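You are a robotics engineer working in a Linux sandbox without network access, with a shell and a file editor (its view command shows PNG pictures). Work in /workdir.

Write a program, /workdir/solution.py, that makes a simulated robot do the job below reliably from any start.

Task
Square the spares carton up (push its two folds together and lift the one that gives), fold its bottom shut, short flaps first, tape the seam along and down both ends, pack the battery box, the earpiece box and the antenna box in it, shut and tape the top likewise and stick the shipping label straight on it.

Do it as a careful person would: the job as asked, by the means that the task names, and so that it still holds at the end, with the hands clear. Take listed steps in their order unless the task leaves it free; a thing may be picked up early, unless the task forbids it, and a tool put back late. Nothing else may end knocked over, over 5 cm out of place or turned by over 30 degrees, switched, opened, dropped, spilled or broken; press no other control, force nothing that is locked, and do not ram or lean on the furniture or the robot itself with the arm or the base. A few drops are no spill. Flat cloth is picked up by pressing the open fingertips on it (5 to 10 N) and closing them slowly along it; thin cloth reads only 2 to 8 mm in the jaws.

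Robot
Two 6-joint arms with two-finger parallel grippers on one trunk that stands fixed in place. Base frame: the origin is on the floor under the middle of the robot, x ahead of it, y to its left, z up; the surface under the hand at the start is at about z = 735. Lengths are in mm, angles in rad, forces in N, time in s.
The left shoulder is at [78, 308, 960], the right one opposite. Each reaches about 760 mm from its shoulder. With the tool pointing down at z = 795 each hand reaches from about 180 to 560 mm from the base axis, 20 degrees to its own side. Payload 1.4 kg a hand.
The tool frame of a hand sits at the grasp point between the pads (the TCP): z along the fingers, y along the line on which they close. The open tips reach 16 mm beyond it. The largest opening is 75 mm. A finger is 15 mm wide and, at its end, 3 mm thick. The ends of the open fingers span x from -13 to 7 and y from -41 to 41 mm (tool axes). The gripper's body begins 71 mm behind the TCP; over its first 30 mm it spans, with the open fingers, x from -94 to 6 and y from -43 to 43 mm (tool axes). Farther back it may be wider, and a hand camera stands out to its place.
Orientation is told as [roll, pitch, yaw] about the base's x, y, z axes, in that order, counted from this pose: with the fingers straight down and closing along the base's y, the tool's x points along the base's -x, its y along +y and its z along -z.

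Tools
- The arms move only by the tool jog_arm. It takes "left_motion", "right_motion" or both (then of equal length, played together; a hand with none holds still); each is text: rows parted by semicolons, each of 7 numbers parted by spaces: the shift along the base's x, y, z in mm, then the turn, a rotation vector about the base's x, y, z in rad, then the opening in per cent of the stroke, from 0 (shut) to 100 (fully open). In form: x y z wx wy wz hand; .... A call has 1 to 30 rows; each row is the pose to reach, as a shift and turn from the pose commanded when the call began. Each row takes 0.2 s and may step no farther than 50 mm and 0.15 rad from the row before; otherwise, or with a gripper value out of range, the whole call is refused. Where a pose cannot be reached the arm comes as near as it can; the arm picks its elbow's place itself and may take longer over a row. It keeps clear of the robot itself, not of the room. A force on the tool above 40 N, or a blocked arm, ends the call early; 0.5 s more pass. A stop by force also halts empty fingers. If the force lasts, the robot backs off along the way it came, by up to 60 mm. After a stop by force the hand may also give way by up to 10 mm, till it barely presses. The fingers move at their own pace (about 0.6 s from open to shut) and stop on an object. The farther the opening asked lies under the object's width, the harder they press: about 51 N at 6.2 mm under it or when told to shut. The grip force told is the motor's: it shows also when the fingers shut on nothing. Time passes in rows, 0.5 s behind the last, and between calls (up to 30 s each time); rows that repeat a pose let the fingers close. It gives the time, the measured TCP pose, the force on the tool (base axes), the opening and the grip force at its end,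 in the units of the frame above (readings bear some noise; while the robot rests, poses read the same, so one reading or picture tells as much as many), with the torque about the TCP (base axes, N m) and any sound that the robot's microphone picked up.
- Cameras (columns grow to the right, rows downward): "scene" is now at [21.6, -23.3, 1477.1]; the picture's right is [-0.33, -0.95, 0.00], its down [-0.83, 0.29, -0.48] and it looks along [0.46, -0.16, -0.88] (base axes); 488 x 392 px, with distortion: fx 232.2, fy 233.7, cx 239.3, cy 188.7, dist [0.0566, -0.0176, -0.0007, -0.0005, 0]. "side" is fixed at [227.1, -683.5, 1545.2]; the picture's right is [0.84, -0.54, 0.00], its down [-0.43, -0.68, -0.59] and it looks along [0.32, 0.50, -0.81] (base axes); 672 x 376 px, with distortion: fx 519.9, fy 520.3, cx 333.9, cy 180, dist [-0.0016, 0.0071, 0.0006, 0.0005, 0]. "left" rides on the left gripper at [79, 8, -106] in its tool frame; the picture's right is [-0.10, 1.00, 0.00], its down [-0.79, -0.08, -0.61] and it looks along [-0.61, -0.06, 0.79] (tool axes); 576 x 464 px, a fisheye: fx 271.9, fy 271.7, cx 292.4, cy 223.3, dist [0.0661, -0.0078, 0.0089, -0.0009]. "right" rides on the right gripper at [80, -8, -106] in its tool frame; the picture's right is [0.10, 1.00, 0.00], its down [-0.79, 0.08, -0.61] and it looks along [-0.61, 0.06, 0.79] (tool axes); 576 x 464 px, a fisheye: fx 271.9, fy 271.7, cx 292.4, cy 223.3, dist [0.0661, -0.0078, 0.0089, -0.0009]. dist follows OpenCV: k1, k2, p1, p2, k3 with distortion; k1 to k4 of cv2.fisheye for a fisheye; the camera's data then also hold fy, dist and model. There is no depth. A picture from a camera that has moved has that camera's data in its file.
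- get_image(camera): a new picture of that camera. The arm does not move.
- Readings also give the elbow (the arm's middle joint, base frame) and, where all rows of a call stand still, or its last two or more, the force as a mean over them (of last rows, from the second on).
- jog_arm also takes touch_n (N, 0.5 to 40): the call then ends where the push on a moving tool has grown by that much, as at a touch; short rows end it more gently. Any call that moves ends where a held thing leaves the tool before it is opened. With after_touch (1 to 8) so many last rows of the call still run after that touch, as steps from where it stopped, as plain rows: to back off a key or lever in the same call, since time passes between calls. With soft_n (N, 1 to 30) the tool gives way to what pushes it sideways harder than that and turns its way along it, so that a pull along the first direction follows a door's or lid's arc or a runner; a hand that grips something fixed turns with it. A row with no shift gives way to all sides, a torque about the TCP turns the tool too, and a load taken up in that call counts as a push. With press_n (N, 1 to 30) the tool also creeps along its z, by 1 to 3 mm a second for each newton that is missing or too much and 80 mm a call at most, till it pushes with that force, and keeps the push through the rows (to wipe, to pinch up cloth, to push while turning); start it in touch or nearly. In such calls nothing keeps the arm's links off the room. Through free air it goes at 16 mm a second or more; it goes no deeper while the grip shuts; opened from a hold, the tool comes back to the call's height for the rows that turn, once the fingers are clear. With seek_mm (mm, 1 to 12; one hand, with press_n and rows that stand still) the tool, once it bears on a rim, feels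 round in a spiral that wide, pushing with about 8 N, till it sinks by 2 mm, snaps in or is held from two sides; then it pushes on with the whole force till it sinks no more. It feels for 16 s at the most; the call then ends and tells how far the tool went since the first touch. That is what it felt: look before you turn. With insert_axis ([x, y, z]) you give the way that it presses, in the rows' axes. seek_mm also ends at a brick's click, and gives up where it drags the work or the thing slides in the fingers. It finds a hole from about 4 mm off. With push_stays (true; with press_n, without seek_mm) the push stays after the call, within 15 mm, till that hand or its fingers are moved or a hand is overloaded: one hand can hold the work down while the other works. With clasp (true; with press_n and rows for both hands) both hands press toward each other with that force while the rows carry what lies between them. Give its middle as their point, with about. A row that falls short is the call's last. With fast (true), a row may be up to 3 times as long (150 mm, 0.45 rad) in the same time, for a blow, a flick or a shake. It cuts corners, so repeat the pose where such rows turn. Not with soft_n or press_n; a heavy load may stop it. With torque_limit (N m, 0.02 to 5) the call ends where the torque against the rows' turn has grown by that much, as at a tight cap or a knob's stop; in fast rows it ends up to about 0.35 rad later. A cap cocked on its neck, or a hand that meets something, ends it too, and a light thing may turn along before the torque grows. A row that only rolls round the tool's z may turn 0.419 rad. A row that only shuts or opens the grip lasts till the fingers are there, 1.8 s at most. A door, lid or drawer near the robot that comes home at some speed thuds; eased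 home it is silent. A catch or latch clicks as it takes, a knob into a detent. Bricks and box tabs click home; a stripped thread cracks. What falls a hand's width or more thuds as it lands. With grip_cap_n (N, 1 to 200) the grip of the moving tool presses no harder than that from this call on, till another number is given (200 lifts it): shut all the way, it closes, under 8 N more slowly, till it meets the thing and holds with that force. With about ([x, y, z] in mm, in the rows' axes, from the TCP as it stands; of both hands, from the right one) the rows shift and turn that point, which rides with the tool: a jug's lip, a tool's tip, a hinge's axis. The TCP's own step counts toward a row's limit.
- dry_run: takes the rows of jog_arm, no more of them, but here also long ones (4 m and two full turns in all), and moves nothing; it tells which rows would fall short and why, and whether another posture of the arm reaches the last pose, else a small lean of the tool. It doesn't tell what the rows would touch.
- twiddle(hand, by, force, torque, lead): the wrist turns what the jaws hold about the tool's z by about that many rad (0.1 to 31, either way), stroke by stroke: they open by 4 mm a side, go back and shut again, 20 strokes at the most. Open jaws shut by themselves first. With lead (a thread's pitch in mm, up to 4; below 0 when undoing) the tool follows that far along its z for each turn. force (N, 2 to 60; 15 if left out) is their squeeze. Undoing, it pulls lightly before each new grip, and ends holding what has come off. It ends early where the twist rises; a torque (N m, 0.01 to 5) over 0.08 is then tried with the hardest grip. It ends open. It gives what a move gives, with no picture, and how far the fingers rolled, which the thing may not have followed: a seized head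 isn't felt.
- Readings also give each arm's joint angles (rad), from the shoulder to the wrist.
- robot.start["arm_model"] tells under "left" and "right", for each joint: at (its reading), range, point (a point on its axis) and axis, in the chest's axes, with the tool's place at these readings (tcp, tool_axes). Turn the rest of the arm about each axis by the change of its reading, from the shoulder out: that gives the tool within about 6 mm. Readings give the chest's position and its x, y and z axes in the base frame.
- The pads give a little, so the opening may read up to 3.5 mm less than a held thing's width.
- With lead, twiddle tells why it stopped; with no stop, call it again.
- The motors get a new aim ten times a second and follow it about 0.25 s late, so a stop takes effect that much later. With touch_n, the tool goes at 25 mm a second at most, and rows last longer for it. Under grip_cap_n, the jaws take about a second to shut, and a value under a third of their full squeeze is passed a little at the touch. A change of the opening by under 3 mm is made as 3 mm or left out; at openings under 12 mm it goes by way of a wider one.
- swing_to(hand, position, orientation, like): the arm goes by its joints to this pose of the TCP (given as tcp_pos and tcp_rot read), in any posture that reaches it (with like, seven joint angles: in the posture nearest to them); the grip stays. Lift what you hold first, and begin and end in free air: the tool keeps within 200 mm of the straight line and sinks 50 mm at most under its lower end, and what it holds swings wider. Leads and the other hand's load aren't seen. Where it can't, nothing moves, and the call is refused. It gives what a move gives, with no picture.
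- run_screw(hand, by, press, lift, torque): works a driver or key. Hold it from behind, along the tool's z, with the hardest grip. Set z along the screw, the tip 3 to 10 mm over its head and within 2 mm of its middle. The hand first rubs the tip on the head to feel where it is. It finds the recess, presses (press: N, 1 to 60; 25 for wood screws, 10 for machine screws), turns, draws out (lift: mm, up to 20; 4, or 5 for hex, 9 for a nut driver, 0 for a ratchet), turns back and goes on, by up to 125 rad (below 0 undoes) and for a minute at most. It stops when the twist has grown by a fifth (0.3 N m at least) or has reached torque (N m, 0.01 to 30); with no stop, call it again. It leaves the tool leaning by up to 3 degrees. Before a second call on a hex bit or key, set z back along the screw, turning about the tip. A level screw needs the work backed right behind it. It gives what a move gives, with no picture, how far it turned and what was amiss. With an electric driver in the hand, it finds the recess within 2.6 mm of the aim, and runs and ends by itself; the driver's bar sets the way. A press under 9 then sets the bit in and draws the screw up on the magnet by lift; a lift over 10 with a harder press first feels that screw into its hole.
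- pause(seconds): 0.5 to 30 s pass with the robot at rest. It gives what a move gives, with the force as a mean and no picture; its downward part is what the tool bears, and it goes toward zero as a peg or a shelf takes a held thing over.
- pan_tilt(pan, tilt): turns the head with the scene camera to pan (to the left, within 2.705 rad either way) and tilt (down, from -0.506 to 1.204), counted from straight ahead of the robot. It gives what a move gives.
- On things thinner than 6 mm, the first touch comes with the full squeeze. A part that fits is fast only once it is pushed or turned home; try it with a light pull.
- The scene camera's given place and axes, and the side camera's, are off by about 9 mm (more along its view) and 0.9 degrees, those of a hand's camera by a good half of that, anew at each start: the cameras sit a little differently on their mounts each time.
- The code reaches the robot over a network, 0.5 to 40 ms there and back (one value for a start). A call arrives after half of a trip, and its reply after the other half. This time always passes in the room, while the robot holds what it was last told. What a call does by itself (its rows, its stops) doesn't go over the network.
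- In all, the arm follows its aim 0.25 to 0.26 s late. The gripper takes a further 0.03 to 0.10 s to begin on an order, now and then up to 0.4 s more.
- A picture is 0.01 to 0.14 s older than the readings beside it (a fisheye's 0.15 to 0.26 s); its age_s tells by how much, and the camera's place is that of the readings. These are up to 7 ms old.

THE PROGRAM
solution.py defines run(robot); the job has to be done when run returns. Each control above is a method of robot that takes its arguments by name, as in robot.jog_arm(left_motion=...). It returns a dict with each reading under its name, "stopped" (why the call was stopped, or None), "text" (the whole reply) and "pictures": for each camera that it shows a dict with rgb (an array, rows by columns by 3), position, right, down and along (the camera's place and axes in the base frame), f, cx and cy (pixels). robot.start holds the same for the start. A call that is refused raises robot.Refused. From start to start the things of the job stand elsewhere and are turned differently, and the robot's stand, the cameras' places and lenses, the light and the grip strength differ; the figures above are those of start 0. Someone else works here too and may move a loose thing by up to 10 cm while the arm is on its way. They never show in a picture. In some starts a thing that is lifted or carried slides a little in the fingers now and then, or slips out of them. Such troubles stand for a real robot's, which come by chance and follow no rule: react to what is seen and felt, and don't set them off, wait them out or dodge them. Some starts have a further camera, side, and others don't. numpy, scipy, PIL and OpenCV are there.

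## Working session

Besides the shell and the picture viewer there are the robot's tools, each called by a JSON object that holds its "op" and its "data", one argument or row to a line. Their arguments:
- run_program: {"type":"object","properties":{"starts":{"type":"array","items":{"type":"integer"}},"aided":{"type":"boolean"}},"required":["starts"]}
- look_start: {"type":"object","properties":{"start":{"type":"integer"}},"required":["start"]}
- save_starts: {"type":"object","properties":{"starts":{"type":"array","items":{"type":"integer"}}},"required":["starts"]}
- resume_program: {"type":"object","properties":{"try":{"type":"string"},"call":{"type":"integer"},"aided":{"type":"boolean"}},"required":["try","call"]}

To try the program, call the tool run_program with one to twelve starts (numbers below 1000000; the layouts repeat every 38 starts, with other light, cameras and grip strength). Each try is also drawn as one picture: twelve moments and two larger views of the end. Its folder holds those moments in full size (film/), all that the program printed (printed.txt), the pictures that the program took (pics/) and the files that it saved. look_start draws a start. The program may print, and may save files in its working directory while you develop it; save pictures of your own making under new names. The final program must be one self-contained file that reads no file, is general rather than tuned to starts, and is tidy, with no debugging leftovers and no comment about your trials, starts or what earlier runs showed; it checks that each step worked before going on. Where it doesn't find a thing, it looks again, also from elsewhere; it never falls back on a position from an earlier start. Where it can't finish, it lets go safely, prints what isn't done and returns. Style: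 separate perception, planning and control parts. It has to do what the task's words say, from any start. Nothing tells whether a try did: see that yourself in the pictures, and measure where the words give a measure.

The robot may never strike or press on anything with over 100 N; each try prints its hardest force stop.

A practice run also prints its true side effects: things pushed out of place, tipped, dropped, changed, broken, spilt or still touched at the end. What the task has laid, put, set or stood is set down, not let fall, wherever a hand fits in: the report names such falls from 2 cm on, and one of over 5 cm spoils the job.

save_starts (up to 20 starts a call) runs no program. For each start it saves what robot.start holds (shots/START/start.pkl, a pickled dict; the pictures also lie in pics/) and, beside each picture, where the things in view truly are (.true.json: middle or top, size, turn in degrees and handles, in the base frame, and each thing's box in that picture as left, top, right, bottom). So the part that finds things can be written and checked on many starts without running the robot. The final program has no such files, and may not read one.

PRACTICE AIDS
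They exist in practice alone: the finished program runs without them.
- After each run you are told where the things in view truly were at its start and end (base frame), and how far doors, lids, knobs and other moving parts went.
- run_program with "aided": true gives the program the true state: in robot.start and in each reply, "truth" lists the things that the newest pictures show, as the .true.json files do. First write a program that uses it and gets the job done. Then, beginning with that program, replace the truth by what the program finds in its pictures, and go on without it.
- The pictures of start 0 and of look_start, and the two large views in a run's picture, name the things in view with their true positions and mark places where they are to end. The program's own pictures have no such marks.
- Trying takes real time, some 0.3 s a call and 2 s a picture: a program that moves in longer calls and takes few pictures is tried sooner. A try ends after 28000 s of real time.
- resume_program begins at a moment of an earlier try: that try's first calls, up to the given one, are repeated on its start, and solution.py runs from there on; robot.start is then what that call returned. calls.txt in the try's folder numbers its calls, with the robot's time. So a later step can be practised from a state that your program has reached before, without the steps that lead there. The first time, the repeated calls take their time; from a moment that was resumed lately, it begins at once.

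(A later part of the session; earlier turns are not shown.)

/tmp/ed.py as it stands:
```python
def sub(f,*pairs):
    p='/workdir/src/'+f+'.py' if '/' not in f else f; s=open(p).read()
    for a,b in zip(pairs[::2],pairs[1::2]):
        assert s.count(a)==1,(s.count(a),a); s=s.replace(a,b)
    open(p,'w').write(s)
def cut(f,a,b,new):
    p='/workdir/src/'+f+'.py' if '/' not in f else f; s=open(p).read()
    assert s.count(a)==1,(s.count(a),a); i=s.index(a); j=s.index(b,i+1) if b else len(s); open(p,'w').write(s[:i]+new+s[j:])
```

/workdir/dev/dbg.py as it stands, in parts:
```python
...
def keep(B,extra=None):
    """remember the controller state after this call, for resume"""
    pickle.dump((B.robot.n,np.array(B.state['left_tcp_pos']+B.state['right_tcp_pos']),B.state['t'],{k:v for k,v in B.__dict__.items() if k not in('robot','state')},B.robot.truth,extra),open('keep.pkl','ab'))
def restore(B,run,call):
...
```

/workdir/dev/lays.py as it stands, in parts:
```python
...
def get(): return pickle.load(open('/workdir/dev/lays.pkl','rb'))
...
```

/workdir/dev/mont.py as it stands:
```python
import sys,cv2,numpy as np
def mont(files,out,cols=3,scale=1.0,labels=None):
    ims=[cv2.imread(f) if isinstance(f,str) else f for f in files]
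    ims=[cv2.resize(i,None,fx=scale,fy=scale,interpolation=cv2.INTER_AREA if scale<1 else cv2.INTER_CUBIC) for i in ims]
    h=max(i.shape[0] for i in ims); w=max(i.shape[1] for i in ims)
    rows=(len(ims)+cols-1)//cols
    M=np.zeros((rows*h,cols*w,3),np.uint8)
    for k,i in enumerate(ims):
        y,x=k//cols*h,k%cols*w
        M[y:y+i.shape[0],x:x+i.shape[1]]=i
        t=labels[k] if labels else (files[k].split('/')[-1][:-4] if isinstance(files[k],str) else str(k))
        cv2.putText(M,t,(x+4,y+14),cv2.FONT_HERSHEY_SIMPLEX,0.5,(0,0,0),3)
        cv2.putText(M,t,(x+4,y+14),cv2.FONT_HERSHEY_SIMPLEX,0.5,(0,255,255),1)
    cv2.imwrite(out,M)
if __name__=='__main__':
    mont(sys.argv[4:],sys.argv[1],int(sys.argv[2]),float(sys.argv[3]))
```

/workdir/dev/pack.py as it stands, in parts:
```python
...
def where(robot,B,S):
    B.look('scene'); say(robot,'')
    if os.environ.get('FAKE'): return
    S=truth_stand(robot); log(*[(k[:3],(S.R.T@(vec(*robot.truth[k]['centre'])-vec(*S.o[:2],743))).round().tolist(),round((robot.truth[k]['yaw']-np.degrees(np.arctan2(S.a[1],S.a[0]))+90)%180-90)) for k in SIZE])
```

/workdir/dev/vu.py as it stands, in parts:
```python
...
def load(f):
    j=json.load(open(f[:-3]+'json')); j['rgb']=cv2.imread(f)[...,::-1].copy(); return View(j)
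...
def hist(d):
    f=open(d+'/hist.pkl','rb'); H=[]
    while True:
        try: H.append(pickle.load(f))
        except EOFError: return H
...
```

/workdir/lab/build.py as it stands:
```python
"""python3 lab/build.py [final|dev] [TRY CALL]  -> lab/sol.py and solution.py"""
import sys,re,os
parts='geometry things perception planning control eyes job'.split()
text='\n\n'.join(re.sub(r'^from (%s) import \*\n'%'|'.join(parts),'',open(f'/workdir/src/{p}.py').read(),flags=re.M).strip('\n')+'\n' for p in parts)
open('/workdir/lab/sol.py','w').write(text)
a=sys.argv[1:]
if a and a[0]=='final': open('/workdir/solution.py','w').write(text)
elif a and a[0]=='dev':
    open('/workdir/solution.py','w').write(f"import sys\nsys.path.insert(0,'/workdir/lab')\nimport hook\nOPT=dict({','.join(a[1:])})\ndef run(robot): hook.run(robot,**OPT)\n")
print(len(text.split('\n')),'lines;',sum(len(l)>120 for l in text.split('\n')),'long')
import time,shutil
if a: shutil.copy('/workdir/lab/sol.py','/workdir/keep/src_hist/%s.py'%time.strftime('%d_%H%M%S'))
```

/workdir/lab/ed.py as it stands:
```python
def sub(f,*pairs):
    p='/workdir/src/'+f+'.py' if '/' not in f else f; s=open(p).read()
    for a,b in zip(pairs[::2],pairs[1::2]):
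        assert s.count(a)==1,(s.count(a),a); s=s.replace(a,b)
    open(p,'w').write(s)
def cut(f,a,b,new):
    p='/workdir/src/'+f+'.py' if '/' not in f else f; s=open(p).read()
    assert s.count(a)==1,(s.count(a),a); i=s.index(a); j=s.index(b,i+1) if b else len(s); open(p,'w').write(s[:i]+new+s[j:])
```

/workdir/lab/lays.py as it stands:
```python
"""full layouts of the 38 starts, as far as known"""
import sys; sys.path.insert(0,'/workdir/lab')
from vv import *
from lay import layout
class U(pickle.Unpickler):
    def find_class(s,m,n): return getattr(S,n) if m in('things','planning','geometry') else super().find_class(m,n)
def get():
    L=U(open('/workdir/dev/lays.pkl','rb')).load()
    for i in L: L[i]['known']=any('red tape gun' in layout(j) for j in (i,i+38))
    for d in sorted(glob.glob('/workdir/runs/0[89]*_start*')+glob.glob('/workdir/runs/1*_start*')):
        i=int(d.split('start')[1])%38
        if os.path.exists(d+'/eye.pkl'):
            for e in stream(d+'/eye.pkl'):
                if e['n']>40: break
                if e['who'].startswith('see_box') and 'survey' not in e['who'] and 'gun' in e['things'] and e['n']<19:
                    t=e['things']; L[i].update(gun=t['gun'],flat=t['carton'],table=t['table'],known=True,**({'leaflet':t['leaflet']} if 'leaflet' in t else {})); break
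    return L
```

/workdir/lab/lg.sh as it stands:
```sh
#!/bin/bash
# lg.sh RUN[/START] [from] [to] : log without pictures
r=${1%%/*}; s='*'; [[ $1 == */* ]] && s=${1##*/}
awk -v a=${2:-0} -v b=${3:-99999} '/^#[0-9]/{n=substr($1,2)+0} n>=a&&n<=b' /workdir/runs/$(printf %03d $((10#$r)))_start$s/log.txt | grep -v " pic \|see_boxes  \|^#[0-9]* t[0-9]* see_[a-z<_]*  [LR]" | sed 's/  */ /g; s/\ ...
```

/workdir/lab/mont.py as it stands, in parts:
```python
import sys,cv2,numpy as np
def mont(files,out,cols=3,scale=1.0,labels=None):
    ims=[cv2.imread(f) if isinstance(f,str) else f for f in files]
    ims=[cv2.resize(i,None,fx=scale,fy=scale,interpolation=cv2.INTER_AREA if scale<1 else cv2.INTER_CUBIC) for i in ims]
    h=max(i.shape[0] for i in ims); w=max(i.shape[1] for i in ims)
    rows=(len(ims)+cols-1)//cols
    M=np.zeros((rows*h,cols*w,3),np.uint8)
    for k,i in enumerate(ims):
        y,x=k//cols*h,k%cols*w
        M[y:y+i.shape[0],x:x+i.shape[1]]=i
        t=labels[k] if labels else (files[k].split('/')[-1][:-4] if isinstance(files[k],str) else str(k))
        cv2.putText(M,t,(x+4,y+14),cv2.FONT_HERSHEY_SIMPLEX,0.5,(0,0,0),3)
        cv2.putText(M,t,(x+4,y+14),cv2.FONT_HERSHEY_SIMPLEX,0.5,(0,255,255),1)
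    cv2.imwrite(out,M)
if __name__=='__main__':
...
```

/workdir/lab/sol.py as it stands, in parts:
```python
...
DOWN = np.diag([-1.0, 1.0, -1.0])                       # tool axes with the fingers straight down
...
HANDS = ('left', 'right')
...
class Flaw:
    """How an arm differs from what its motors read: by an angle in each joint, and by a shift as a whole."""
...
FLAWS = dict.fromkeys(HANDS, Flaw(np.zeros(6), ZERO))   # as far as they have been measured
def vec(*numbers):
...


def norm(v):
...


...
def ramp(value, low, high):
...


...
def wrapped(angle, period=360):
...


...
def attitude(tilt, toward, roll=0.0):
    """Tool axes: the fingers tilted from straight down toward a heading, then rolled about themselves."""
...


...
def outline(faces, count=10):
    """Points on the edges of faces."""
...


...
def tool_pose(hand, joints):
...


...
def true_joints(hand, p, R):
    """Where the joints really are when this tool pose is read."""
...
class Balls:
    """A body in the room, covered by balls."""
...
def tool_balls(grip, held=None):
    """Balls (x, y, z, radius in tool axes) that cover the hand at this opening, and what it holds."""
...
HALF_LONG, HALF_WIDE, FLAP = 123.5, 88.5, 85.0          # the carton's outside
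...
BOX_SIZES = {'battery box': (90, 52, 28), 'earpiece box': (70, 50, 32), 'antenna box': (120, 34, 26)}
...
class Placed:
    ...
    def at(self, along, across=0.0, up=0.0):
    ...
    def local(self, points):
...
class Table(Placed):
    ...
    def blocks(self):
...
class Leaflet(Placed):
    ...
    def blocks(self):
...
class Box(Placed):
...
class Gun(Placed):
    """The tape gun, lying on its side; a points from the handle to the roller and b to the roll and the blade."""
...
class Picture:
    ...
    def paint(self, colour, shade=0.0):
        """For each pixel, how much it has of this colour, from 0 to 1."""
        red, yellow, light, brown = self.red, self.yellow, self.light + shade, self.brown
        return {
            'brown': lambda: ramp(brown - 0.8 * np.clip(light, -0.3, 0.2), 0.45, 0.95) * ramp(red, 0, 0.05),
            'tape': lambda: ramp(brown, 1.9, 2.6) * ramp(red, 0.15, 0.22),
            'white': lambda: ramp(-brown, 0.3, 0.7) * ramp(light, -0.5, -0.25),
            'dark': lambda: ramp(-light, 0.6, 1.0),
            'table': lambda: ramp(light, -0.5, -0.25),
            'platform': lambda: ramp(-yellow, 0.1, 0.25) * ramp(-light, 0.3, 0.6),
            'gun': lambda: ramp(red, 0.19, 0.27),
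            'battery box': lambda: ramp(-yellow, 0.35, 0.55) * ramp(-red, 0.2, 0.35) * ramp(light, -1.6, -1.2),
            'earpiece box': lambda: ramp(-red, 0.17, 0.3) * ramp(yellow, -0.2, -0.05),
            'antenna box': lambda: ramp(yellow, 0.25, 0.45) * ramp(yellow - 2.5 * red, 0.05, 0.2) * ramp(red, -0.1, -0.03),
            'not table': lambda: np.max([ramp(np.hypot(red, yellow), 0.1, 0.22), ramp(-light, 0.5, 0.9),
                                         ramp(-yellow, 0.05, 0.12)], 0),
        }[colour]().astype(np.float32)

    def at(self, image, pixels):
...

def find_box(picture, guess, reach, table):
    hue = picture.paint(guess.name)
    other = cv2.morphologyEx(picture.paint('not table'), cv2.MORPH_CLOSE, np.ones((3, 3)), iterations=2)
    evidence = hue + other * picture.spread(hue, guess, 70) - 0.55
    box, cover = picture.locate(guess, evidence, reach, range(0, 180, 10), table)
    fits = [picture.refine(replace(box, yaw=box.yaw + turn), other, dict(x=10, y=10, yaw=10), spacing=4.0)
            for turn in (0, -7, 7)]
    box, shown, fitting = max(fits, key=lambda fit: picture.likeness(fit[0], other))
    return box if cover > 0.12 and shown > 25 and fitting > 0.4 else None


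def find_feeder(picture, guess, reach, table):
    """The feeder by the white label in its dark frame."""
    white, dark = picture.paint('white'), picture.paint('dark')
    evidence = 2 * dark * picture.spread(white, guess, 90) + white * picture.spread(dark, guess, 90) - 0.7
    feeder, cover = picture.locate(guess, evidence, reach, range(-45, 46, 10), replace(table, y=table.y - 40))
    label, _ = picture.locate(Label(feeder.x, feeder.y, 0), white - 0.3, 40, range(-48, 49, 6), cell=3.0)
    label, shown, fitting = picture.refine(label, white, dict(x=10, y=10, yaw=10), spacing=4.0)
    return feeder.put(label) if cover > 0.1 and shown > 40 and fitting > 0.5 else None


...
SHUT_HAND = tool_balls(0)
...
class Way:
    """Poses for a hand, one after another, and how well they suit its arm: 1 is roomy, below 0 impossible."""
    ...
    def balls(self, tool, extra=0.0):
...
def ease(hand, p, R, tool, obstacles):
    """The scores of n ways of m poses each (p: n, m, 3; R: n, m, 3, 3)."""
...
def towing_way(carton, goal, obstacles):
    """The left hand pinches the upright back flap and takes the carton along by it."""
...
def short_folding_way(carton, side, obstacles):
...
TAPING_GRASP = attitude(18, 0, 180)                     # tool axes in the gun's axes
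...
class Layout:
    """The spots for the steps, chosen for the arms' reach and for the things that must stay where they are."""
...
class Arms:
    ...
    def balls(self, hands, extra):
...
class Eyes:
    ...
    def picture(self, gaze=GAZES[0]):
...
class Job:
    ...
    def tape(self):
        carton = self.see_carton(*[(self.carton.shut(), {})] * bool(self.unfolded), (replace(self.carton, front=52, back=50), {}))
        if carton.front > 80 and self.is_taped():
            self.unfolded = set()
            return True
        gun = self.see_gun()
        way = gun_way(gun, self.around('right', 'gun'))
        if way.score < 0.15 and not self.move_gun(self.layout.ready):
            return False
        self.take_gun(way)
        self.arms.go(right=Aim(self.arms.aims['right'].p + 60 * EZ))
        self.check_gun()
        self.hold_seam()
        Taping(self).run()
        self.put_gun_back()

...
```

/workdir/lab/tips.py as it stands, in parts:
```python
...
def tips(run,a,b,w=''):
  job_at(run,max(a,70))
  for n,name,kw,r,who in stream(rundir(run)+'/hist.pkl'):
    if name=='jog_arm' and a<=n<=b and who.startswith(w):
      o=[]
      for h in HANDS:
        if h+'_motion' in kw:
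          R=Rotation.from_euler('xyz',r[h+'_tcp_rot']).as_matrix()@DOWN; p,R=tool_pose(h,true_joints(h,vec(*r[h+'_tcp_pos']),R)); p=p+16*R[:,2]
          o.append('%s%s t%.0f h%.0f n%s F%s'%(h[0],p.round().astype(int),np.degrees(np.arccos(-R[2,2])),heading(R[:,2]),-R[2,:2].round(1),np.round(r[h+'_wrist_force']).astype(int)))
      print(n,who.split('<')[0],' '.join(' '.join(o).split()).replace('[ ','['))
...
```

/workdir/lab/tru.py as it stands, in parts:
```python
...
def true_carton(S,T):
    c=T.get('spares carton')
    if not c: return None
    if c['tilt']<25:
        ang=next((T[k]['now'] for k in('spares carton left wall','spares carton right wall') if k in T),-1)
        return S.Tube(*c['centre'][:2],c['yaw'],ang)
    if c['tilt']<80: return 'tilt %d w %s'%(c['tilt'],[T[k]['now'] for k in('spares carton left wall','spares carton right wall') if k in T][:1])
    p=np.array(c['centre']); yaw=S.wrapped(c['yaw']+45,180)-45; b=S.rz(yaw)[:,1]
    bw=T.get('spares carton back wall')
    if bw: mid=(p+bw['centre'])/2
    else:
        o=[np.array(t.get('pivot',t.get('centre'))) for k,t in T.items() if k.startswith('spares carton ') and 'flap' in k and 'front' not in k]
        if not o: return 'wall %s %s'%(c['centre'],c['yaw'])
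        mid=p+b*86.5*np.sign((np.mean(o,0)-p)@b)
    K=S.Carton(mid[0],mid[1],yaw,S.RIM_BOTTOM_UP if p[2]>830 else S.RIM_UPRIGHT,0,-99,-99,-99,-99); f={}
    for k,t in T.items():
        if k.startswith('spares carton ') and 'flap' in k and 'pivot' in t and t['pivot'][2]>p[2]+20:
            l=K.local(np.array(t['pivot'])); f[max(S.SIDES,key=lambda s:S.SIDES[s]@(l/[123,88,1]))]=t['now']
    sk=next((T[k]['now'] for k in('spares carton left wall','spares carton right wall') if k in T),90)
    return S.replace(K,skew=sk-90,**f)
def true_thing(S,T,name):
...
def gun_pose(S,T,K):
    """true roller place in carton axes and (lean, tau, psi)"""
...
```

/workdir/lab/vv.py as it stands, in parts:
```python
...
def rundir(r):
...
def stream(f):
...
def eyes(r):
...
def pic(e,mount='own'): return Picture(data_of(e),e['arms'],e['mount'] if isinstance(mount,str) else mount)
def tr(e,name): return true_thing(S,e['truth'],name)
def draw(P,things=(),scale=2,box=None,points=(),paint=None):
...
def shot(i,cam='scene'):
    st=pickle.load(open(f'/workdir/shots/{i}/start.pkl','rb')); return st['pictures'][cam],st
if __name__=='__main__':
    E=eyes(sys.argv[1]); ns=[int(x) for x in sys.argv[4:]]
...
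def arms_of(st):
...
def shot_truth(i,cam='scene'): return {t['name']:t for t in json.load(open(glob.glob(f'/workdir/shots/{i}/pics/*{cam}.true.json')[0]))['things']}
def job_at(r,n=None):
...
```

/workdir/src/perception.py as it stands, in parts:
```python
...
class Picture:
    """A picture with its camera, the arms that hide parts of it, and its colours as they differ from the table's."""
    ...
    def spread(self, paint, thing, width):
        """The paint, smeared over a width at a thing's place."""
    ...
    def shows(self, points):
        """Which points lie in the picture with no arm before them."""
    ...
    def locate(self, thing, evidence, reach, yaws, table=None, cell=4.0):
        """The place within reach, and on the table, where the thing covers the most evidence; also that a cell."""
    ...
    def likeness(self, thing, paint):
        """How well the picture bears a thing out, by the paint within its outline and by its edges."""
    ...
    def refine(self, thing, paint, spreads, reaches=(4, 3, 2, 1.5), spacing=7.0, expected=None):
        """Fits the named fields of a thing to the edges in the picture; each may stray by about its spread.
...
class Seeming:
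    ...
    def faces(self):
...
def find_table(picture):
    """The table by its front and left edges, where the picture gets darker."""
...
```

```bash
cd /workdir; export OMP_NUM_THREADS=1 PYTHONPATH=$PYTHONPATH:lab:tmp; cat > lab/flex.py <<'E'
"""flex.py RUN from to: carton motion and roller error during taping, in first carton axes"""
from vv import *
def flex(run,a,b):
    job_at(run,a); K0=None; T={}
    for n,name,kw,r,who in stream(rundir(run)+'/hist.pkl'):
        if r.get('truth'): T={t['name']:t for t in r['truth']}
        if name=='jog_arm' and a<=n<=b and who.split('<')[0] in('move','sight','hold_seam'):
            K=true_carton(S,T)
            if not isinstance(K,Carton): continue
            K0=K0 or K; g=gun_pose(S,T,K0)
            if who.startswith('hold') or not g: print(n,'carton',K0.local(K.origin)[:2].round(),K.yaw-K0.yaw,round(K.skew,1)); continue
            R=Rotation.from_euler('xyz',r['right_tcp_rot']).as_matrix()@DOWN; q=true_joints('right',vec(*r['right_tcp_pos']),R); p,R=tool_pose('right',q)
            rd=K0.local(p+R@((Gun.ROLLER-Gun.GRIP)@TAPING_GRASP))
            print(n,' '.join(str(x) for x in('carton',K0.local(K.origin)[:2].round(),K.yaw-K0.yaw,'tilt',T['spares carton']['tilt'],'read',rd.round(),'true-read',(g[0]-rd).round(),'onK',gun_pose(S,T,K)[0].round(),'F',(-vec(*r['right_wrist_force'])@K0.R).round(),'q',np.degrees(q[3:]).round())).replace('. ',' ').replace('.]',']').replace('  ',' ').replace('  ',' '))
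if __name__=='__main__': flex(sys.argv[1],int(sys.argv[2]),int(sys.argv[3]))
E
python3 lab/flex.py 94/27 254 296; python3 lab/flex.py 94/4 210 236;  python3 lab/flex.py 94/4 416 442
```

```text
263 carton [0. 0.] 0.0 -2.3
265 carton [ 0. -1.] 0.0 -2.3
266 carton [ 0 -1] 0.0 tilt 90 read [ 65 -90 51] true-read [-5 -6 13] onK [ 60 -95 64] F [-3 -1 -1] q [ 42 -37 -24]
267 carton [ 0 -1] 0.0 tilt 90 read [93 3 51] true-read [-10 -6 11] onK [82 -2 62] F [1 1 5] q [ 26 -46 -33]
270 carton [ 0 -1] 0.0 tilt 90 read [163 6 -61] true-read [-8 -5 10] onK [155 1 -50] F [-1 -0 4] q [ 6 -52 -37]
271 carton [ 0 -1] 0.0 tilt 90 read [155 7 -60] true-read [-8 -6 10] onK [146 2 -50] F [-3 -3 2] q [ 6 -51 -37]
272 carton [-23 8] 5.0 tilt 90 read [113 13 -61] true-read [ 1 -5 12] onK [137 -11 -49] F [-8 -1 6] q [ 5 -51 -33]
273 carton [-23 8] 5.0 tilt 90 read [114 9 -40] true-read [ 1 -5 12] onK [137 -15 -28] F [-7 -0 6] q [ 10 -51 -34]
274 carton [-23 8] 5.0 tilt 90 read [113 8 -12] true-read [ 0 -7 12] onK [135 -18 0] F [-5 0 5] q [ 17 -51 -34]
275 carton [-23 8] 5.0 tilt 90 read [99 -7 5] true-read [-8 -4 13] onK [112 -28 18] F [-0 0 0] q [ 13 -40 -39]
276 carton [-23 8] 5.0 tilt 90 read [93 3 4] true-read [-7 -4 13] onK [107 -18 17] F [-2 1 -3] q [ 6 -35 -41]
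277 carton [-23 8] 5.0 tilt 90 read [55 8 4] true-read [-7 -5 13] onK [ 70 -12 17] F [-4 -3 -4] q [ 0 -25 -42]
281 carton [-23 8] 5.0 tilt 90 read [-9 15 5] true-read [-6 -7 13] onK [ 8 -0 18] F [ 0 -2 -4] q [ 1 -18 -42]
282 carton [-23 8] 5.0 tilt 90 read [-55 12 5] true-read [-7 -8 13] onK [-40 0 17] F [ 1 -0 -3] q [ 0 -5 -41]
283 carton [-23 8] 5.0 tilt 90 read [-98 8 5] true-read [-6 -8 13] onK [-82 -0 18] F [-2 -0 -1] q [ -0 9 -40]
285 carton [-23 8] 5.0 tilt 90 read [-126 1 6] true-read [-8 -8 12] onK [-111 -5 17] F [-0 0 -1] q [ -0 19 -39]
286 carton [-23 8] 5.0 tilt 90 read [-159 -23 -31] true-read [-8 -9 9] onK [-147 -27 -21] F [-0 -3 2] q [ 4 22 -33]
287 carton [-23 8] 5.0 tilt 90 read [-162 -0 -27] true-read [-9 -9 9] onK [-148 -4 -18] F [-2 0 5] q [-11 29 -37]
288 carton [-23 8] 5.0 tilt 90 read [-158 -1 -29] true-read [-13 -10 7] onK [-149 -5 -22] F [ 2 -1 3] q [-12 29 -38]
289 carton [-15 5] 7.0 tilt 90 read [-134 -18 -37] true-read [-16 -5 7] onK [-137 -12 -30] F [4 2 6] q [-11 30 -39]
290 carton [-15 5] 7.0 tilt 90 read [-134 -7 -46] true-read [-15 -6 7] onK [-135 -2 -38] F [3 4 3] q [-17 31 -40]
291 carton [-15 6] 7.0 tilt 90 read [-134 -5 -62] true-read [-16 -5 7] onK [-136 1 -55] F [4 2 4] q [-22 31 -41]
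292 carton [-15 6] 7.0 tilt 90 read [-134 -1 -67] true-read [-16 -6 8] onK [-136 4 -59] F [5 2 5] q [-21 27 -39]
293 carton [-15 6] 7.0 tilt 90 read [-135 -1 -66] true-read [-16 -7 7] onK [-137 4 -59] F [6 1 7] q [-17 24 -37]
294 carton [-15 6] 7.0 tilt 90 read [-191 14 38] true-read [-11 -12 9] onK [-187 20 47] F [-0 1 6] q [ 8 25 -30]
219 carton [0. 0.] 0.0 2.1
221 carton [0. 0.] 0.0 2.0
222 carton [0 0] 0.0 tilt 90 read [ 33 -79 57] true-read [ 1 -3 12] onK [ 34 -82 69] F [5 2 9] q [ 33 -39 -6]
223 carton [0 0] 0.0 tilt 90 read [87 3 47] true-read [-7 -4 10] onK [80 -1 57] F [-3 -1 2] q [ 24 -46 -33]
226 carton [0 0] 0.0 tilt 90 read [163 2 -60] true-read [-6 -2 10] onK [157 1 -51] F [-2 -1 1] q [ 10 -51 -38]
227 carton [0 0] 0.0 tilt 90 read [155 2 -60] true-read [-6 -1 9] onK [149 1 -52] F [-4 -1 3] q [ 9 -50 -38]
228 carton [-4 1] 0.0 tilt 90 read [129 6 -61] true-read [ 3 -4 10] onK [137 2 -51] F [-10 0 5] q [ 7 -50 -36]
229 carton [-10 0] 0.0 tilt 90 read [123 6 -36] true-read [ 1 -2 11] onK [134 4 -26] F [-3 1 6] q [ 13 -49 -36]
230 carton [-12 0] 0.0 tilt 90 read [120 4 -12] true-read [-0 -4 10] onK [132 -0 -1] F [-12 -2 2] q [ 19 -49 -36]
231 carton [-1 0] 0.0 tilt 90 read [104 -7 7] true-read [-7 -0 12] onK [98 -8 19] F [1 2 0] q [ 13 -39 -41]
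232 carton [-1 0] 0.0 tilt 90 read [92 3 6] true-read [-5 -2 11] onK [87 1 17] F [-3 -1 -6] q [ 6 -34 -41]
233 carton [-1 0] 0.0 tilt 90 read [52 4 6] true-read [-8 -2 11] onK [44 2 17] F [-3 -2 -4] q [ 0 -24 -43]
425 carton [0. 0.] 0.0 2.0
427 carton [0. 0.] 0.0 2.0
428 carton [0 0] 0.0 tilt 90 read [ 14 -64 62] true-read [-1 -0 12] onK [ 13 -64 74] F [-2 -1 2] q [ 20 -21 -9]
429 carton [0 0] 0.0 tilt 90 read [91 6 51] true-read [-8 -1 10] onK [82 5 61] F [ 1 -0 3] q [ 2 -40 -30]
432 carton [0 0] 0.0 tilt 90 read [161 2 -44] true-read [-5 -1 9] onK [156 1 -35] F [-1 -0 2] q [ -9 -46 -35]
433 carton [0 0] 0.0 tilt 90 read [150 -1 -53] true-read [-6 -2 9] onK [144 -2 -44] F [-2 -2 4] q [-11 -45 -35]
434 carton [-9 2] 2.0 tilt 90 read [123 3 -50] true-read [ 3 -2 11] onK [136 -6 -39] F [-8 -0 4] q [-11 -44 -32]
435 carton [-11 3] 3.0 tilt 90 read [122 1 -39] true-read [ 5 -0 10] onK [137 -9 -29] F [-7 1 6] q [ -8 -43 -32]
436 carton [-11 3] 3.0 tilt 90 read [123 2 -13] true-read [ 3 -1 11] onK [137 -9 -3] F [-7 -0 5] q [ -3 -43 -32]
437 carton [-11 3] 3.0 tilt 90 read [ 96 -10 6] true-read [-6 1 11] onK [100 -17 18] F [-0 -1 -3] q [ -6 -32 -38]
438 carton [-11 3] 3.0 tilt 90 read [90 4 6] true-read [-4 1 11] onK [97 -3 17] F [-2 -2 -4] q [-14 -27 -38]
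439 carton [-11 3] 3.0 tilt 90 read [51 3 6] true-read [-5 -0 11] onK [57 -3 17] F [-3 -3 -4] q [-20 -16 -40]
```

```bash
cd /workdir; export OMP_NUM_THREADS=1 PYTHONPATH=$PYTHONPATH:lab:tmp; lab/lg.sh 94/3 109 150 | grep -v "drag\|let_go" | cut -c1-120;  cat > tmp/a.py <<'E'
from vv import *
E=eyes('94/3'); ns=[n for n in E if 122<n<146]; print([(n,E[n]['who'][:9]) for n in ns])
ims=[draw(pic(E[n]),[tr(E[n],k) for k in BOX_SIZES]*0,3,((500,100,740),70)) for n in (ns[3],ns[5],ns[-1])]
mont(ims,'/tmp/v.png',3,1)
E
python3 tmp/a.py
```

```text
== 2 square the carton up @109 t135 cpu20 real146
 SEE carton 539 -181 -94.8 <2.3 | true None
 SEE battery box 601 100 21.3 | true 601 86 1.0
 SEE earpiece box 658 158 1.0 | true 654 159 -179.0
 SEE antenna box 439 179 164.7 | true 436 179 165.0
== 2 square the carton up @122 t149 cpu22 real162
 SEE carton 539 -181 -95.1 <2.4 | true None
 SEE battery box 605 86 0.5 | true 601 86 1.0
 SEE earpiece box 558 193 89.1 | true 563 185 -179.0
!! FALLBACK antenna box
 SEE antenna box 436 179 165.0 | true 436 179 165.0
!! Trouble: the carton is not where it was.
== 2 square the carton up @150 t182 cpu25 real187
[(125, 'see_carto'), (126, 'see_box<s'), (127, 'see_box<s'), (128, 'see_box<s'), (130, 'see_box<s'), (132, 'see_box<s'), (136, 'see_box<s'), (138, 'see_box<s'), (140, 'see_box<s'), (144, 'drag<squa')]
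```

View /tmp/v.png

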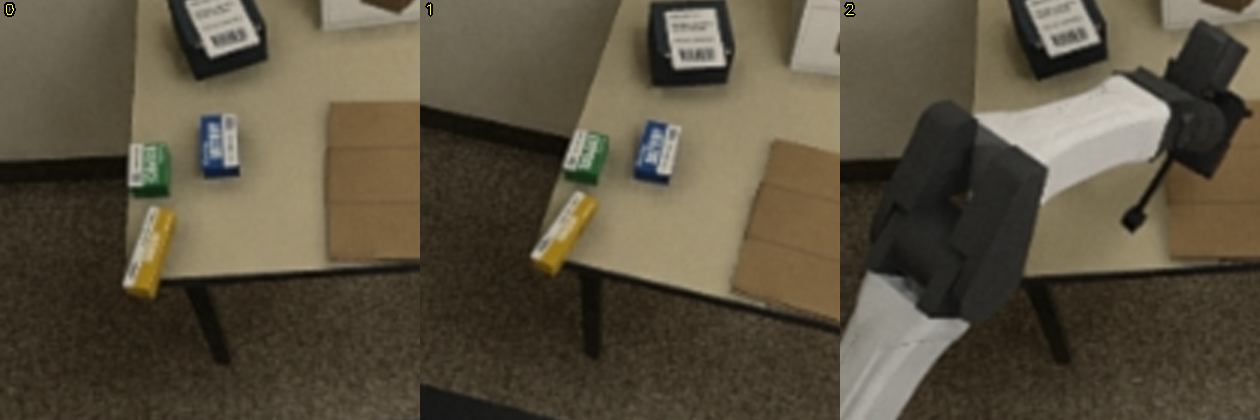

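```bash
cd /workdir; export OMP_NUM_THREADS=1 PYTHONPATH=$PYTHONPATH:lab:tmp; ls shots | wc -l; ls runs/*/eye.pkl | wc -l; du -sh runs shots; df -h . | tail -1; cat > lab/boxset.py <<'E'
from vv import *
def boxset():
    out=[]; seen=set()
    for d in sorted(glob.glob('/workdir/runs/*/eye.pkl')):
        r=d.split('/')[-2]; r='%d/%s'%(int(r[:3]),r.split('start')[1])
        try: E=eyes(r)
        except Exception as x: continue
        for n,e in E.items():
            if e['cam']=='scene' and e['who'].startswith('see_') and 'table' in e['things']:
                for k in BOX_SIZES:
                    t=tr(e,k)
                    if t is None or abs(t.floor-735)>3 or e['truth'][k]['tilt']>5: continue
                    key=(r.split('/')[1],k,round(t.x/10),round(t.y/10),tuple(np.round(e['data']['along'],1)) if 'data' in e else 0,e['who'][:7])
                    if key in seen or not e['who'].startswith('see_box'): continue
                    seen.add(key); out.append((e['id'],pic(e),t,e['things']['table']))
    for i in sorted(map(int,os.listdir('/workdir/shots'))):
        d,st=shot(i); FLAWS.update(dict.fromkeys(HANDS,Flaw())) if False else None
        P=Picture(d,arms_of(st)); T=shot_truth(i); tb=find_table(P)
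        for k in BOX_SIZES:
            t=true_thing(S,T,k)
            if t is not None and tb is not None and P.shows(outline(t.faces())).all(): out.append(('s%d'%i,P,t,tb))
    return out
def test(L,f):
    bad=[];err=[]
    for i,P,t,tb in L:
        b=f(P,Box(tb.x+190,tb.y-190,0,t.name),300,tb)
        if b is None: bad.append((i,t.name[:3],'none')); continue
        e=np.r_[b.xy-t.xy,wrapped(b.yaw-t.yaw,180)]
        if abs(e[2])>7 or norm(e[:2])>(10 if i[0]!='s' else 40): bad.append((i,t.name[:3],e.round().tolist()))
        elif i[0]!='s': err.append(e)
    print(len(L),'bad',len(bad),bad[:12],'err',np.mean(err,0),np.std(err,0))
E
cat > tmp/a.py <<'E'
from boxset import *
L=boxset(); test(L,find_box)
def mk(a,b,c):
  def f(picture, guess, reach, table):
    hue = picture.paint(guess.name)
    near=picture.spread(hue, guess, 70)
    pale=ramp(-picture.yellow,0.04,0.11)*ramp(picture.light,-0.7,-0.4)
    paint = cv2.morphologyEx(np.maximum(picture.paint(guess.name,a)*near,(pale if b else picture.paint('white'))*near).astype(np.float32), cv2.MORPH_CLOSE, np.ones((3, 3)), iterations=2)
    box, cover = picture.locate(guess, hue+paint-0.55, reach, range(0, 180, 10), table)
    fits = [picture.refine(replace(box, yaw=box.yaw + turn), paint, dict(x=10, y=10, yaw=10), spacing=4.0) for turn in c]
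    box, shown, fitting = max(fits, key=lambda fit: picture.likeness(fit[0], paint))
    return box if cover > 0.12 and shown > 25 and fitting > 0.4 else None
  return f
for a in (0,1):
  for b in (0,1): test(L,mk(a,b,(0,-7,7)))
E
python3 tmp/a.py
```

```text
58
38
1.1G	runs
246M	shots
/dev/vda        252G  3.0G   79G   4% /
216 bad 9 [('87/1:146', 'bat', 'none'), ('87/1:148', 'bat', 'none'), ('87/1:150', 'bat', 'none'), ('94/3:101', 'bat', [-1.0, 14.0, 21.0]), ('94/3:112', 'ant', 'none'), ('94/3:126', 'ear', [-5.0, 8.0, 88.0]), ('94/3:130', 'ear', 'none'), ('94/3:132', 'ear', [-7.0, 9.0, 89.0]), ('94/3:132', 'ant', 'none')] err [ 1.1  1.2 -0.2] [1.8 1.2 0.9]
216 bad 3 [('94/2:64', 'ant', 'none'), ('s30', 'ant', [-9.0, 17.0, 8.0]), ('s42', 'ant', 'none')] err [ 1.4  0.9 -0.1] [1.8 1.2 1. ]
216 bad 0 [] err [ 1.4  1.  -0. ] [1.9 1.3 0.8]
216 bad 3 [('94/2:64', 'ant', 'none'), ('s30', 'ant', [-9.0, 17.0, 8.0]), ('s42', 'ant', 'none')] err [ 1.4  0.9 -0.1] [1.8 1.2 1. ]
216 bad 0 [] err [ 1.4  1.  -0. ] [1.9 1.3 0.8]
```

```bash
cd /workdir; grep -n "not table" src/*.py; sed -n '/^class Carton/,$p' src/things.py; cat lab/laytest.py; cat lab/fake.py | head -60
```

```text
src/perception.py:90:            'not table': lambda: np.max([ramp(np.hypot(red, yellow), 0.1, 0.22), ramp(-light, 0.5, 0.9),
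src/perception.py:374:    other = cv2.morphologyEx(picture.paint('not table'), cv2.MORPH_CLOSE, np.ones((3, 3)), iterations=2)
class Carton(Placed):
    """The carton as it stands, placed by the middle of its rim, with the angles of its upper flaps.

    A flap stands up at 0 and lies flat at 90. The skew turns the short walls out of square.
    """
    rim: float = RIM_BOTTOM_UP
    skew: float = 0.0
    left: float = 0.0
    right: float = 0.0
    front: float = 0.0
    back: float = 0.0

    @property
    def origin(self):
        return vec(self.x, self.y, self.rim)

    @property
    def play(self):
        """About how far it may be out of square: a taped bottom or folded flaps hold it."""
        return 4.0 if self.rim == RIM_BOTTOM_UP and self.left + self.right < 120 else 0.5

    def crease(self, side):
        """The middle of a flap's crease, axes there (outward, along it, up), and its half length."""
        short = side in SHORT_FLAPS
        outward = self.R @ rz(self.skew * short) @ SIDES[side]
        reach = self.R @ rz(self.skew * (not short)) @ SIDES[side] * ((HALF_LONG if short else HALF_WIDE) - 2)
        middle = self.origin + reach + (-2 if short else 2) * EZ
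        return middle, frame(EZ, outward), HALF_WIDE if short else HALF_LONG

    def wall(self, side):
        middle, R, half = self.crease(side)
        height = middle[2] - TABLE
        return Block(middle - height / 2 * EZ, R, (2, half, height / 2))

    def flap(self, side):
        middle, R, half = self.crease(side)
        R = R @ ry(-getattr(self, side))
        return Block(middle + R[:, 2] * FLAP / 2, R, (2, half - 4, FLAP / 2))

    def blocks(self, without=()):
        return [part(side) for side in SIDES if side not in without for part in (self.wall, self.flap)]

    def body(self):
        """The carton up to its rim, as one block."""
        height = self.rim + 4 - TABLE
        return self.block((0, 0, 4 - height / 2), (HALF_LONG, HALF_WIDE, height / 2))

    def faces(self):
        return np.array([block.faces()[1] for block in self.blocks()] + [self.body().faces()[4]])

    def shut(self):
        return replace(self, left=90, right=90, front=90, back=90)
import sys,time; sys.path.insert(0,'/workdir/lab')
from lays import *
L=get(); ch=S.choose; got=[]
def choose(c,f):
    b=ch(c,f); v=list(f(b)); got.append('%s%d:%.2f'%(f.__name__[:4],np.argmin(v),min(v)) if min(v)<0.35 else ''); return b
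S.choose=choose
for i in [int(a) for a in sys.argv[1:]] or range(38):
  l=L[i]; t=time.time(); got.clear(); Y=S.Layout(l['table'],l['leaflet'].blocks()+l['feeder'].blocks(),l['gun'],l['flat'])
  print(i,'%.0fs'%(time.time()-t),'%d %d'%(l['table'].x,l['table'].y),'2spots' if Y.aside!=Y.ready else '',*filter(None,got),flush=True)
"""offline smoke test of the first steps"""
import sys,os,pickle,json,glob
sys.path.insert(0,'/workdir/lab')
import hook; from hook import S,np
class Fake:
    class Refused(Exception): pass
    def __init__(s,start):
        s.start=start; s.st={k:v for k,v in start.items() if k not in('pictures','arm_model')}; s.st['stopped']=None
    def put(s,h,p,R):
        s.st[h+'_tcp_pos']=list(p); s.st[h+'_tcp_rot']=list(S.Rotation.from_matrix(R).as_euler('xyz'))
    def jog_arm(s,**kw):
        s.st=dict(s.st)
        for h in S.HANDS:
            if h+'_motion' not in kw: continue
            rows=np.array([[float(x) for x in r.split()] for r in kw[h+'_motion'].split(';')]); prev=np.zeros(7); assert len(rows)<=30
            for r in rows:
                assert S.norm(r[:3]-prev[:3])<=50.01 and S.norm(S.rotvec(S.from_rotvec(r[3:6])@S.from_rotvec(prev[3:6]).T))<=0.1501,'step'
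                prev=r
            s.put(h,np.array(s.st[h+'_tcp_pos'])+r[:3],S.from_rotvec(r[3:6])@S.Rotation.from_euler('xyz',s.st[h+'_tcp_rot']).as_matrix()); s.st[h+'_width']=max(r[6]*.749,getattr(s,'w',{}).get(h,0))
        s.st['t']+=0.2*len(rows)+0.5
        return s.st
    def swing_to(s,hand,position,orientation,like): s.st=dict(s.st); s.st[hand+'_tcp_pos']=position; s.st[hand+'_tcp_rot']=orientation; return s.st
    def get_image(s,camera): return {'pictures':{camera:s.start['pictures'][camera]}}
    def pause(s,**kw): return s.st
    def pan_tilt(s,**kw): return s.st
def start(i):
    st=pickle.load(open(f'/workdir/shots/{i}/start.pkl','rb'))
    st['truth']=[t for f in glob.glob(f'/workdir/shots/{i}/pics/*.true.json') for t in json.load(open(f))['things']]
    os.makedirs('/tmp/fk',exist_ok=True); os.chdir('/tmp/fk'); os.system('rm -f /tmp/fk/*'); return st
if __name__=='__main__': hook.run(Fake(start(sys.argv[1])),upto=int(sys.argv[2])); print(open('log.txt').read()[-3000:])
```

```bash
cd /workdir; export OMP_NUM_THREADS=1 PYTHONPATH=$PYTHONPATH:lab:tmp; cat > tmp/e.py <<'E'
from ed import *
cut('perception',"            'not table'","        }[colour]","            'pale': lambda: ramp(-yellow, 0.04, 0.11) * ramp(light, -0.7, -0.4),\n")
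cut('perception',"def find_box(","def find_feeder",'''def find_box(picture, guess, reach, table):
    """A box by its colour and the pale print beside that."""
    hue = picture.paint(guess.name)
    paint = np.maximum(hue, picture.paint('pale')) * picture.spread(hue, guess, 70)
    paint = cv2.morphologyEx(paint, cv2.MORPH_CLOSE, np.ones((3, 3)), iterations=2)
    box, cover = picture.locate(guess, hue + paint - 0.55, reach, range(0, 180, 10), table)
    fits = [picture.refine(replace(box, yaw=box.yaw + turn), paint, dict(x=10, y=10, yaw=10), spacing=4.0)
            for turn in (0, -7, 7)]
    box, shown, fitting = max(fits, key=lambda fit: picture.likeness(fit[0], paint))
    return box if cover > 0.12 and shown > 25 and fitting > 0.4 else None


''')
E
python3 tmp/e.py; python3 lab/build.py; cat > lab/laycache.py <<'E'
from lays import *
import pickle,multiprocessing as mp
def one(i):
    l=L[i]; return S.Layout(l['table'],l['leaflet'].blocks()+l['feeder'].blocks(),l['gun'],l['flat'])
L=get()
if __name__=='__main__': pickle.dump(mp.Pool(2).map(one,range(38)),open('/workdir/tmp/lay.pkl','wb'))
else: Y=pickle.load(open('/workdir/tmp/lay.pkl','rb'))
E
time python3 lab/laycache.py; cat > tmp/a.py <<'E'
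from laycache import *
from sol import *
print(L[0].keys())
for i in range(0,38,3):
    y=Y[i]; o=[]
    for K in (y.standing,y.packing):
        w=towing_way(K,K,y.obstacles); w=replace(w,p=w.p[1:2],R=w.R[1:2]); B=w.balls(tool_balls(5)); B=Balls(B.middles,B.radii+15*np.where(B.radii>30,1.5,1))
        for side,k in(('right',K),('left',replace(K,right=85))):
            o.append('%.2f/%.2f'%(short_folding_way(k,side,y.obstacles).score,short_folding_way(k,side,y.obstacles+[B]).score))
    print(i,*o)
E
python3 tmp/a.py
```

```text
2605 lines; 22 long
dict_keys(['table', 'leaflet', 'feeder', 'gun', 'flat', 'boxes', 'known'])
0 0.78/0.74 0.43/0.09 0.78/0.71 0.53/0.36
3 0.78/0.74 0.50/0.10 0.78/0.74 0.53/0.13
6 0.78/0.74 0.43/0.09 0.78/0.71 0.53/0.36
9 0.78/0.72 0.53/0.14 0.78/0.71 0.53/0.36
12 0.78/0.74 0.43/0.09 0.78/0.71 0.53/0.36
15 0.78/0.72 0.53/0.14 0.78/0.71 0.53/0.36
18 0.78/0.74 0.43/0.09 0.76/0.72 0.53/0.10
21 0.78/0.74 0.43/0.09 0.78/0.71 0.53/0.36
24 0.78/0.74 0.43/0.09 0.78/0.71 0.53/0.36
27 0.78/0.74 0.43/0.09 0.78/0.71 0.53/0.36
30 0.78/0.73 0.52/0.11 0.78/0.71 0.53/0.36
33 0.78/0.74 0.43/0.09 0.78/0.71 0.53/0.36
36 0.78/0.73 0.52/0.11 0.78/0.71 0.53/0.36
real	0m23.107s
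user	0m42.767s
sys	0m0.683s
```

```bash
cd /workdir; export OMP_NUM_THREADS=1 PYTHONPATH=$PYTHONPATH:lab:tmp; cat > tmp/a.py <<'E'
from laycache import *
from sol import *
for i in (0,3,18):
    y=Y[i]; o=[]
    for K in (y.standing,y.packing):
        for side,k in(('left',replace(K,right=85)),):
            w=short_folding_way(k,side,y.obstacles); B=w.balls(SHUT_HAND); B=Balls(B.middles,B.radii+15*np.where(B.radii>30,1.5,1))
            for tilt in (45,55,65,75):
              print(i,K.rim,tilt,['%.2f/%.2f'%tuple(ease('left',K.at(al,HALF_WIDE-2,66)[None,None],(K.R@attitude(tilt,0))[None,None],tool_balls(5),ob)[0] for ob in(y.obstacles,y.obstacles+[B])) for al in (-105,-95,-85,-70,-55)])
E
python3 tmp/a.py | head -16
```

```text
0 920.0 45 ['1.65/-0.86', '1.65/-0.96', '1.65/-1.06', '1.36/-1.24', '1.06/-1.39']
0 920.0 55 ['1.65/-0.85', '1.65/-0.93', '1.65/-1.03', '1.65/-1.18', '1.65/-1.34']
0 920.0 65 ['1.65/-0.84', '1.65/-0.93', '1.65/-1.02', '1.65/-1.14', '1.65/-1.25']
0 920.0 75 ['1.65/-0.83', '1.65/-0.93', '1.65/-1.04', '1.65/-1.15', '1.65/-1.23']
0 836.0 45 ['1.65/-1.04', '1.65/-1.14', '1.65/-1.26', '1.65/-1.41', '1.65/-1.52']
0 836.0 55 ['1.65/-0.99', '1.65/-1.10', '1.65/-1.18', '1.65/-1.35', '1.65/-1.46']
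0 836.0 65 ['1.65/-0.97', '1.65/-1.07', '1.65/-1.16', '1.65/-1.30', '1.65/-1.45']
0 836.0 75 ['1.65/-1.00', '1.65/-1.07', '1.65/-1.14', '1.65/-1.22', '1.65/-1.42']
3 920.0 45 ['0.79/-0.68', '0.60/-0.80', '0.42/-0.92', '-0.02/-0.02', '-0.31/-0.31']
3 920.0 55 ['1.65/-0.64', '1.57/-0.73', '1.38/-0.83', '1.10/-0.99', '0.81/-1.04']
3 920.0 65 ['1.65/-0.62', '1.65/-0.70', '1.65/-0.78', '1.65/-0.94', '1.65/-1.07']
3 920.0 75 ['1.65/-0.64', '1.65/-0.71', '1.65/-0.77', '1.65/-0.84', '1.65/-1.05']
3 836.0 45 ['1.65/-0.30', '1.65/-0.37', '1.65/-0.46', '1.65/-0.66', '1.65/-0.77']
3 836.0 55 ['1.65/-0.27', '1.65/-0.35', '1.65/-0.43', '1.65/-0.55', '1.65/-0.74']
3 836.0 65 ['1.65/-0.25', '1.65/-0.35', '1.65/-0.42', '1.65/-0.51', '1.65/-0.66']
3 836.0 75 ['1.65/-0.23', '1.65/-0.35', '1.65/-0.44', '1.65/-0.52', '1.65/-0.57']
```

```bash
cd /workdir; export OMP_NUM_THREADS=1 PYTHONPATH=$PYTHONPATH:lab:tmp; cat > tmp/a.py <<'E'
from laycache import *
from sol import *
for al,t in((-100,55),(-100,65),(-90,55)):
  for i in (0,3,18,30):
    y=Y[i]; o=[]
    for K in (y.standing,y.packing):
        w=Way('left',1,K.at(al,HALF_WIDE-2,66)[None],(K.R@attitude(t,0))[None]); B=w.balls(tool_balls(5)); B=Balls(B.middles,B.radii+15*np.where(B.radii>30,1.5,1))
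        for side,k in(('left',replace(K,right=85)),):
            o.append('%.2f'%(short_folding_way(k,side,y.obstacles+[B]).score))
    print(al,t,i,*o,end=' | ')
  print()
E
python3 tmp/a.py
```

```text
-100 55 0 0.09 0.36 | -100 55 3 0.10 0.13 | -100 55 18 0.09 0.10 | -100 55 30 0.11 0.36 | 
-100 65 0 0.09 0.36 | -100 65 3 0.10 0.13 | -100 65 18 0.09 0.11 | -100 65 30 0.11 0.36 | 
-90 55 0 0.09 0.36 | -90 55 3 0.10 0.13 | -90 55 18 0.09 0.10 | -90 55 30 0.11 0.36 | 
```

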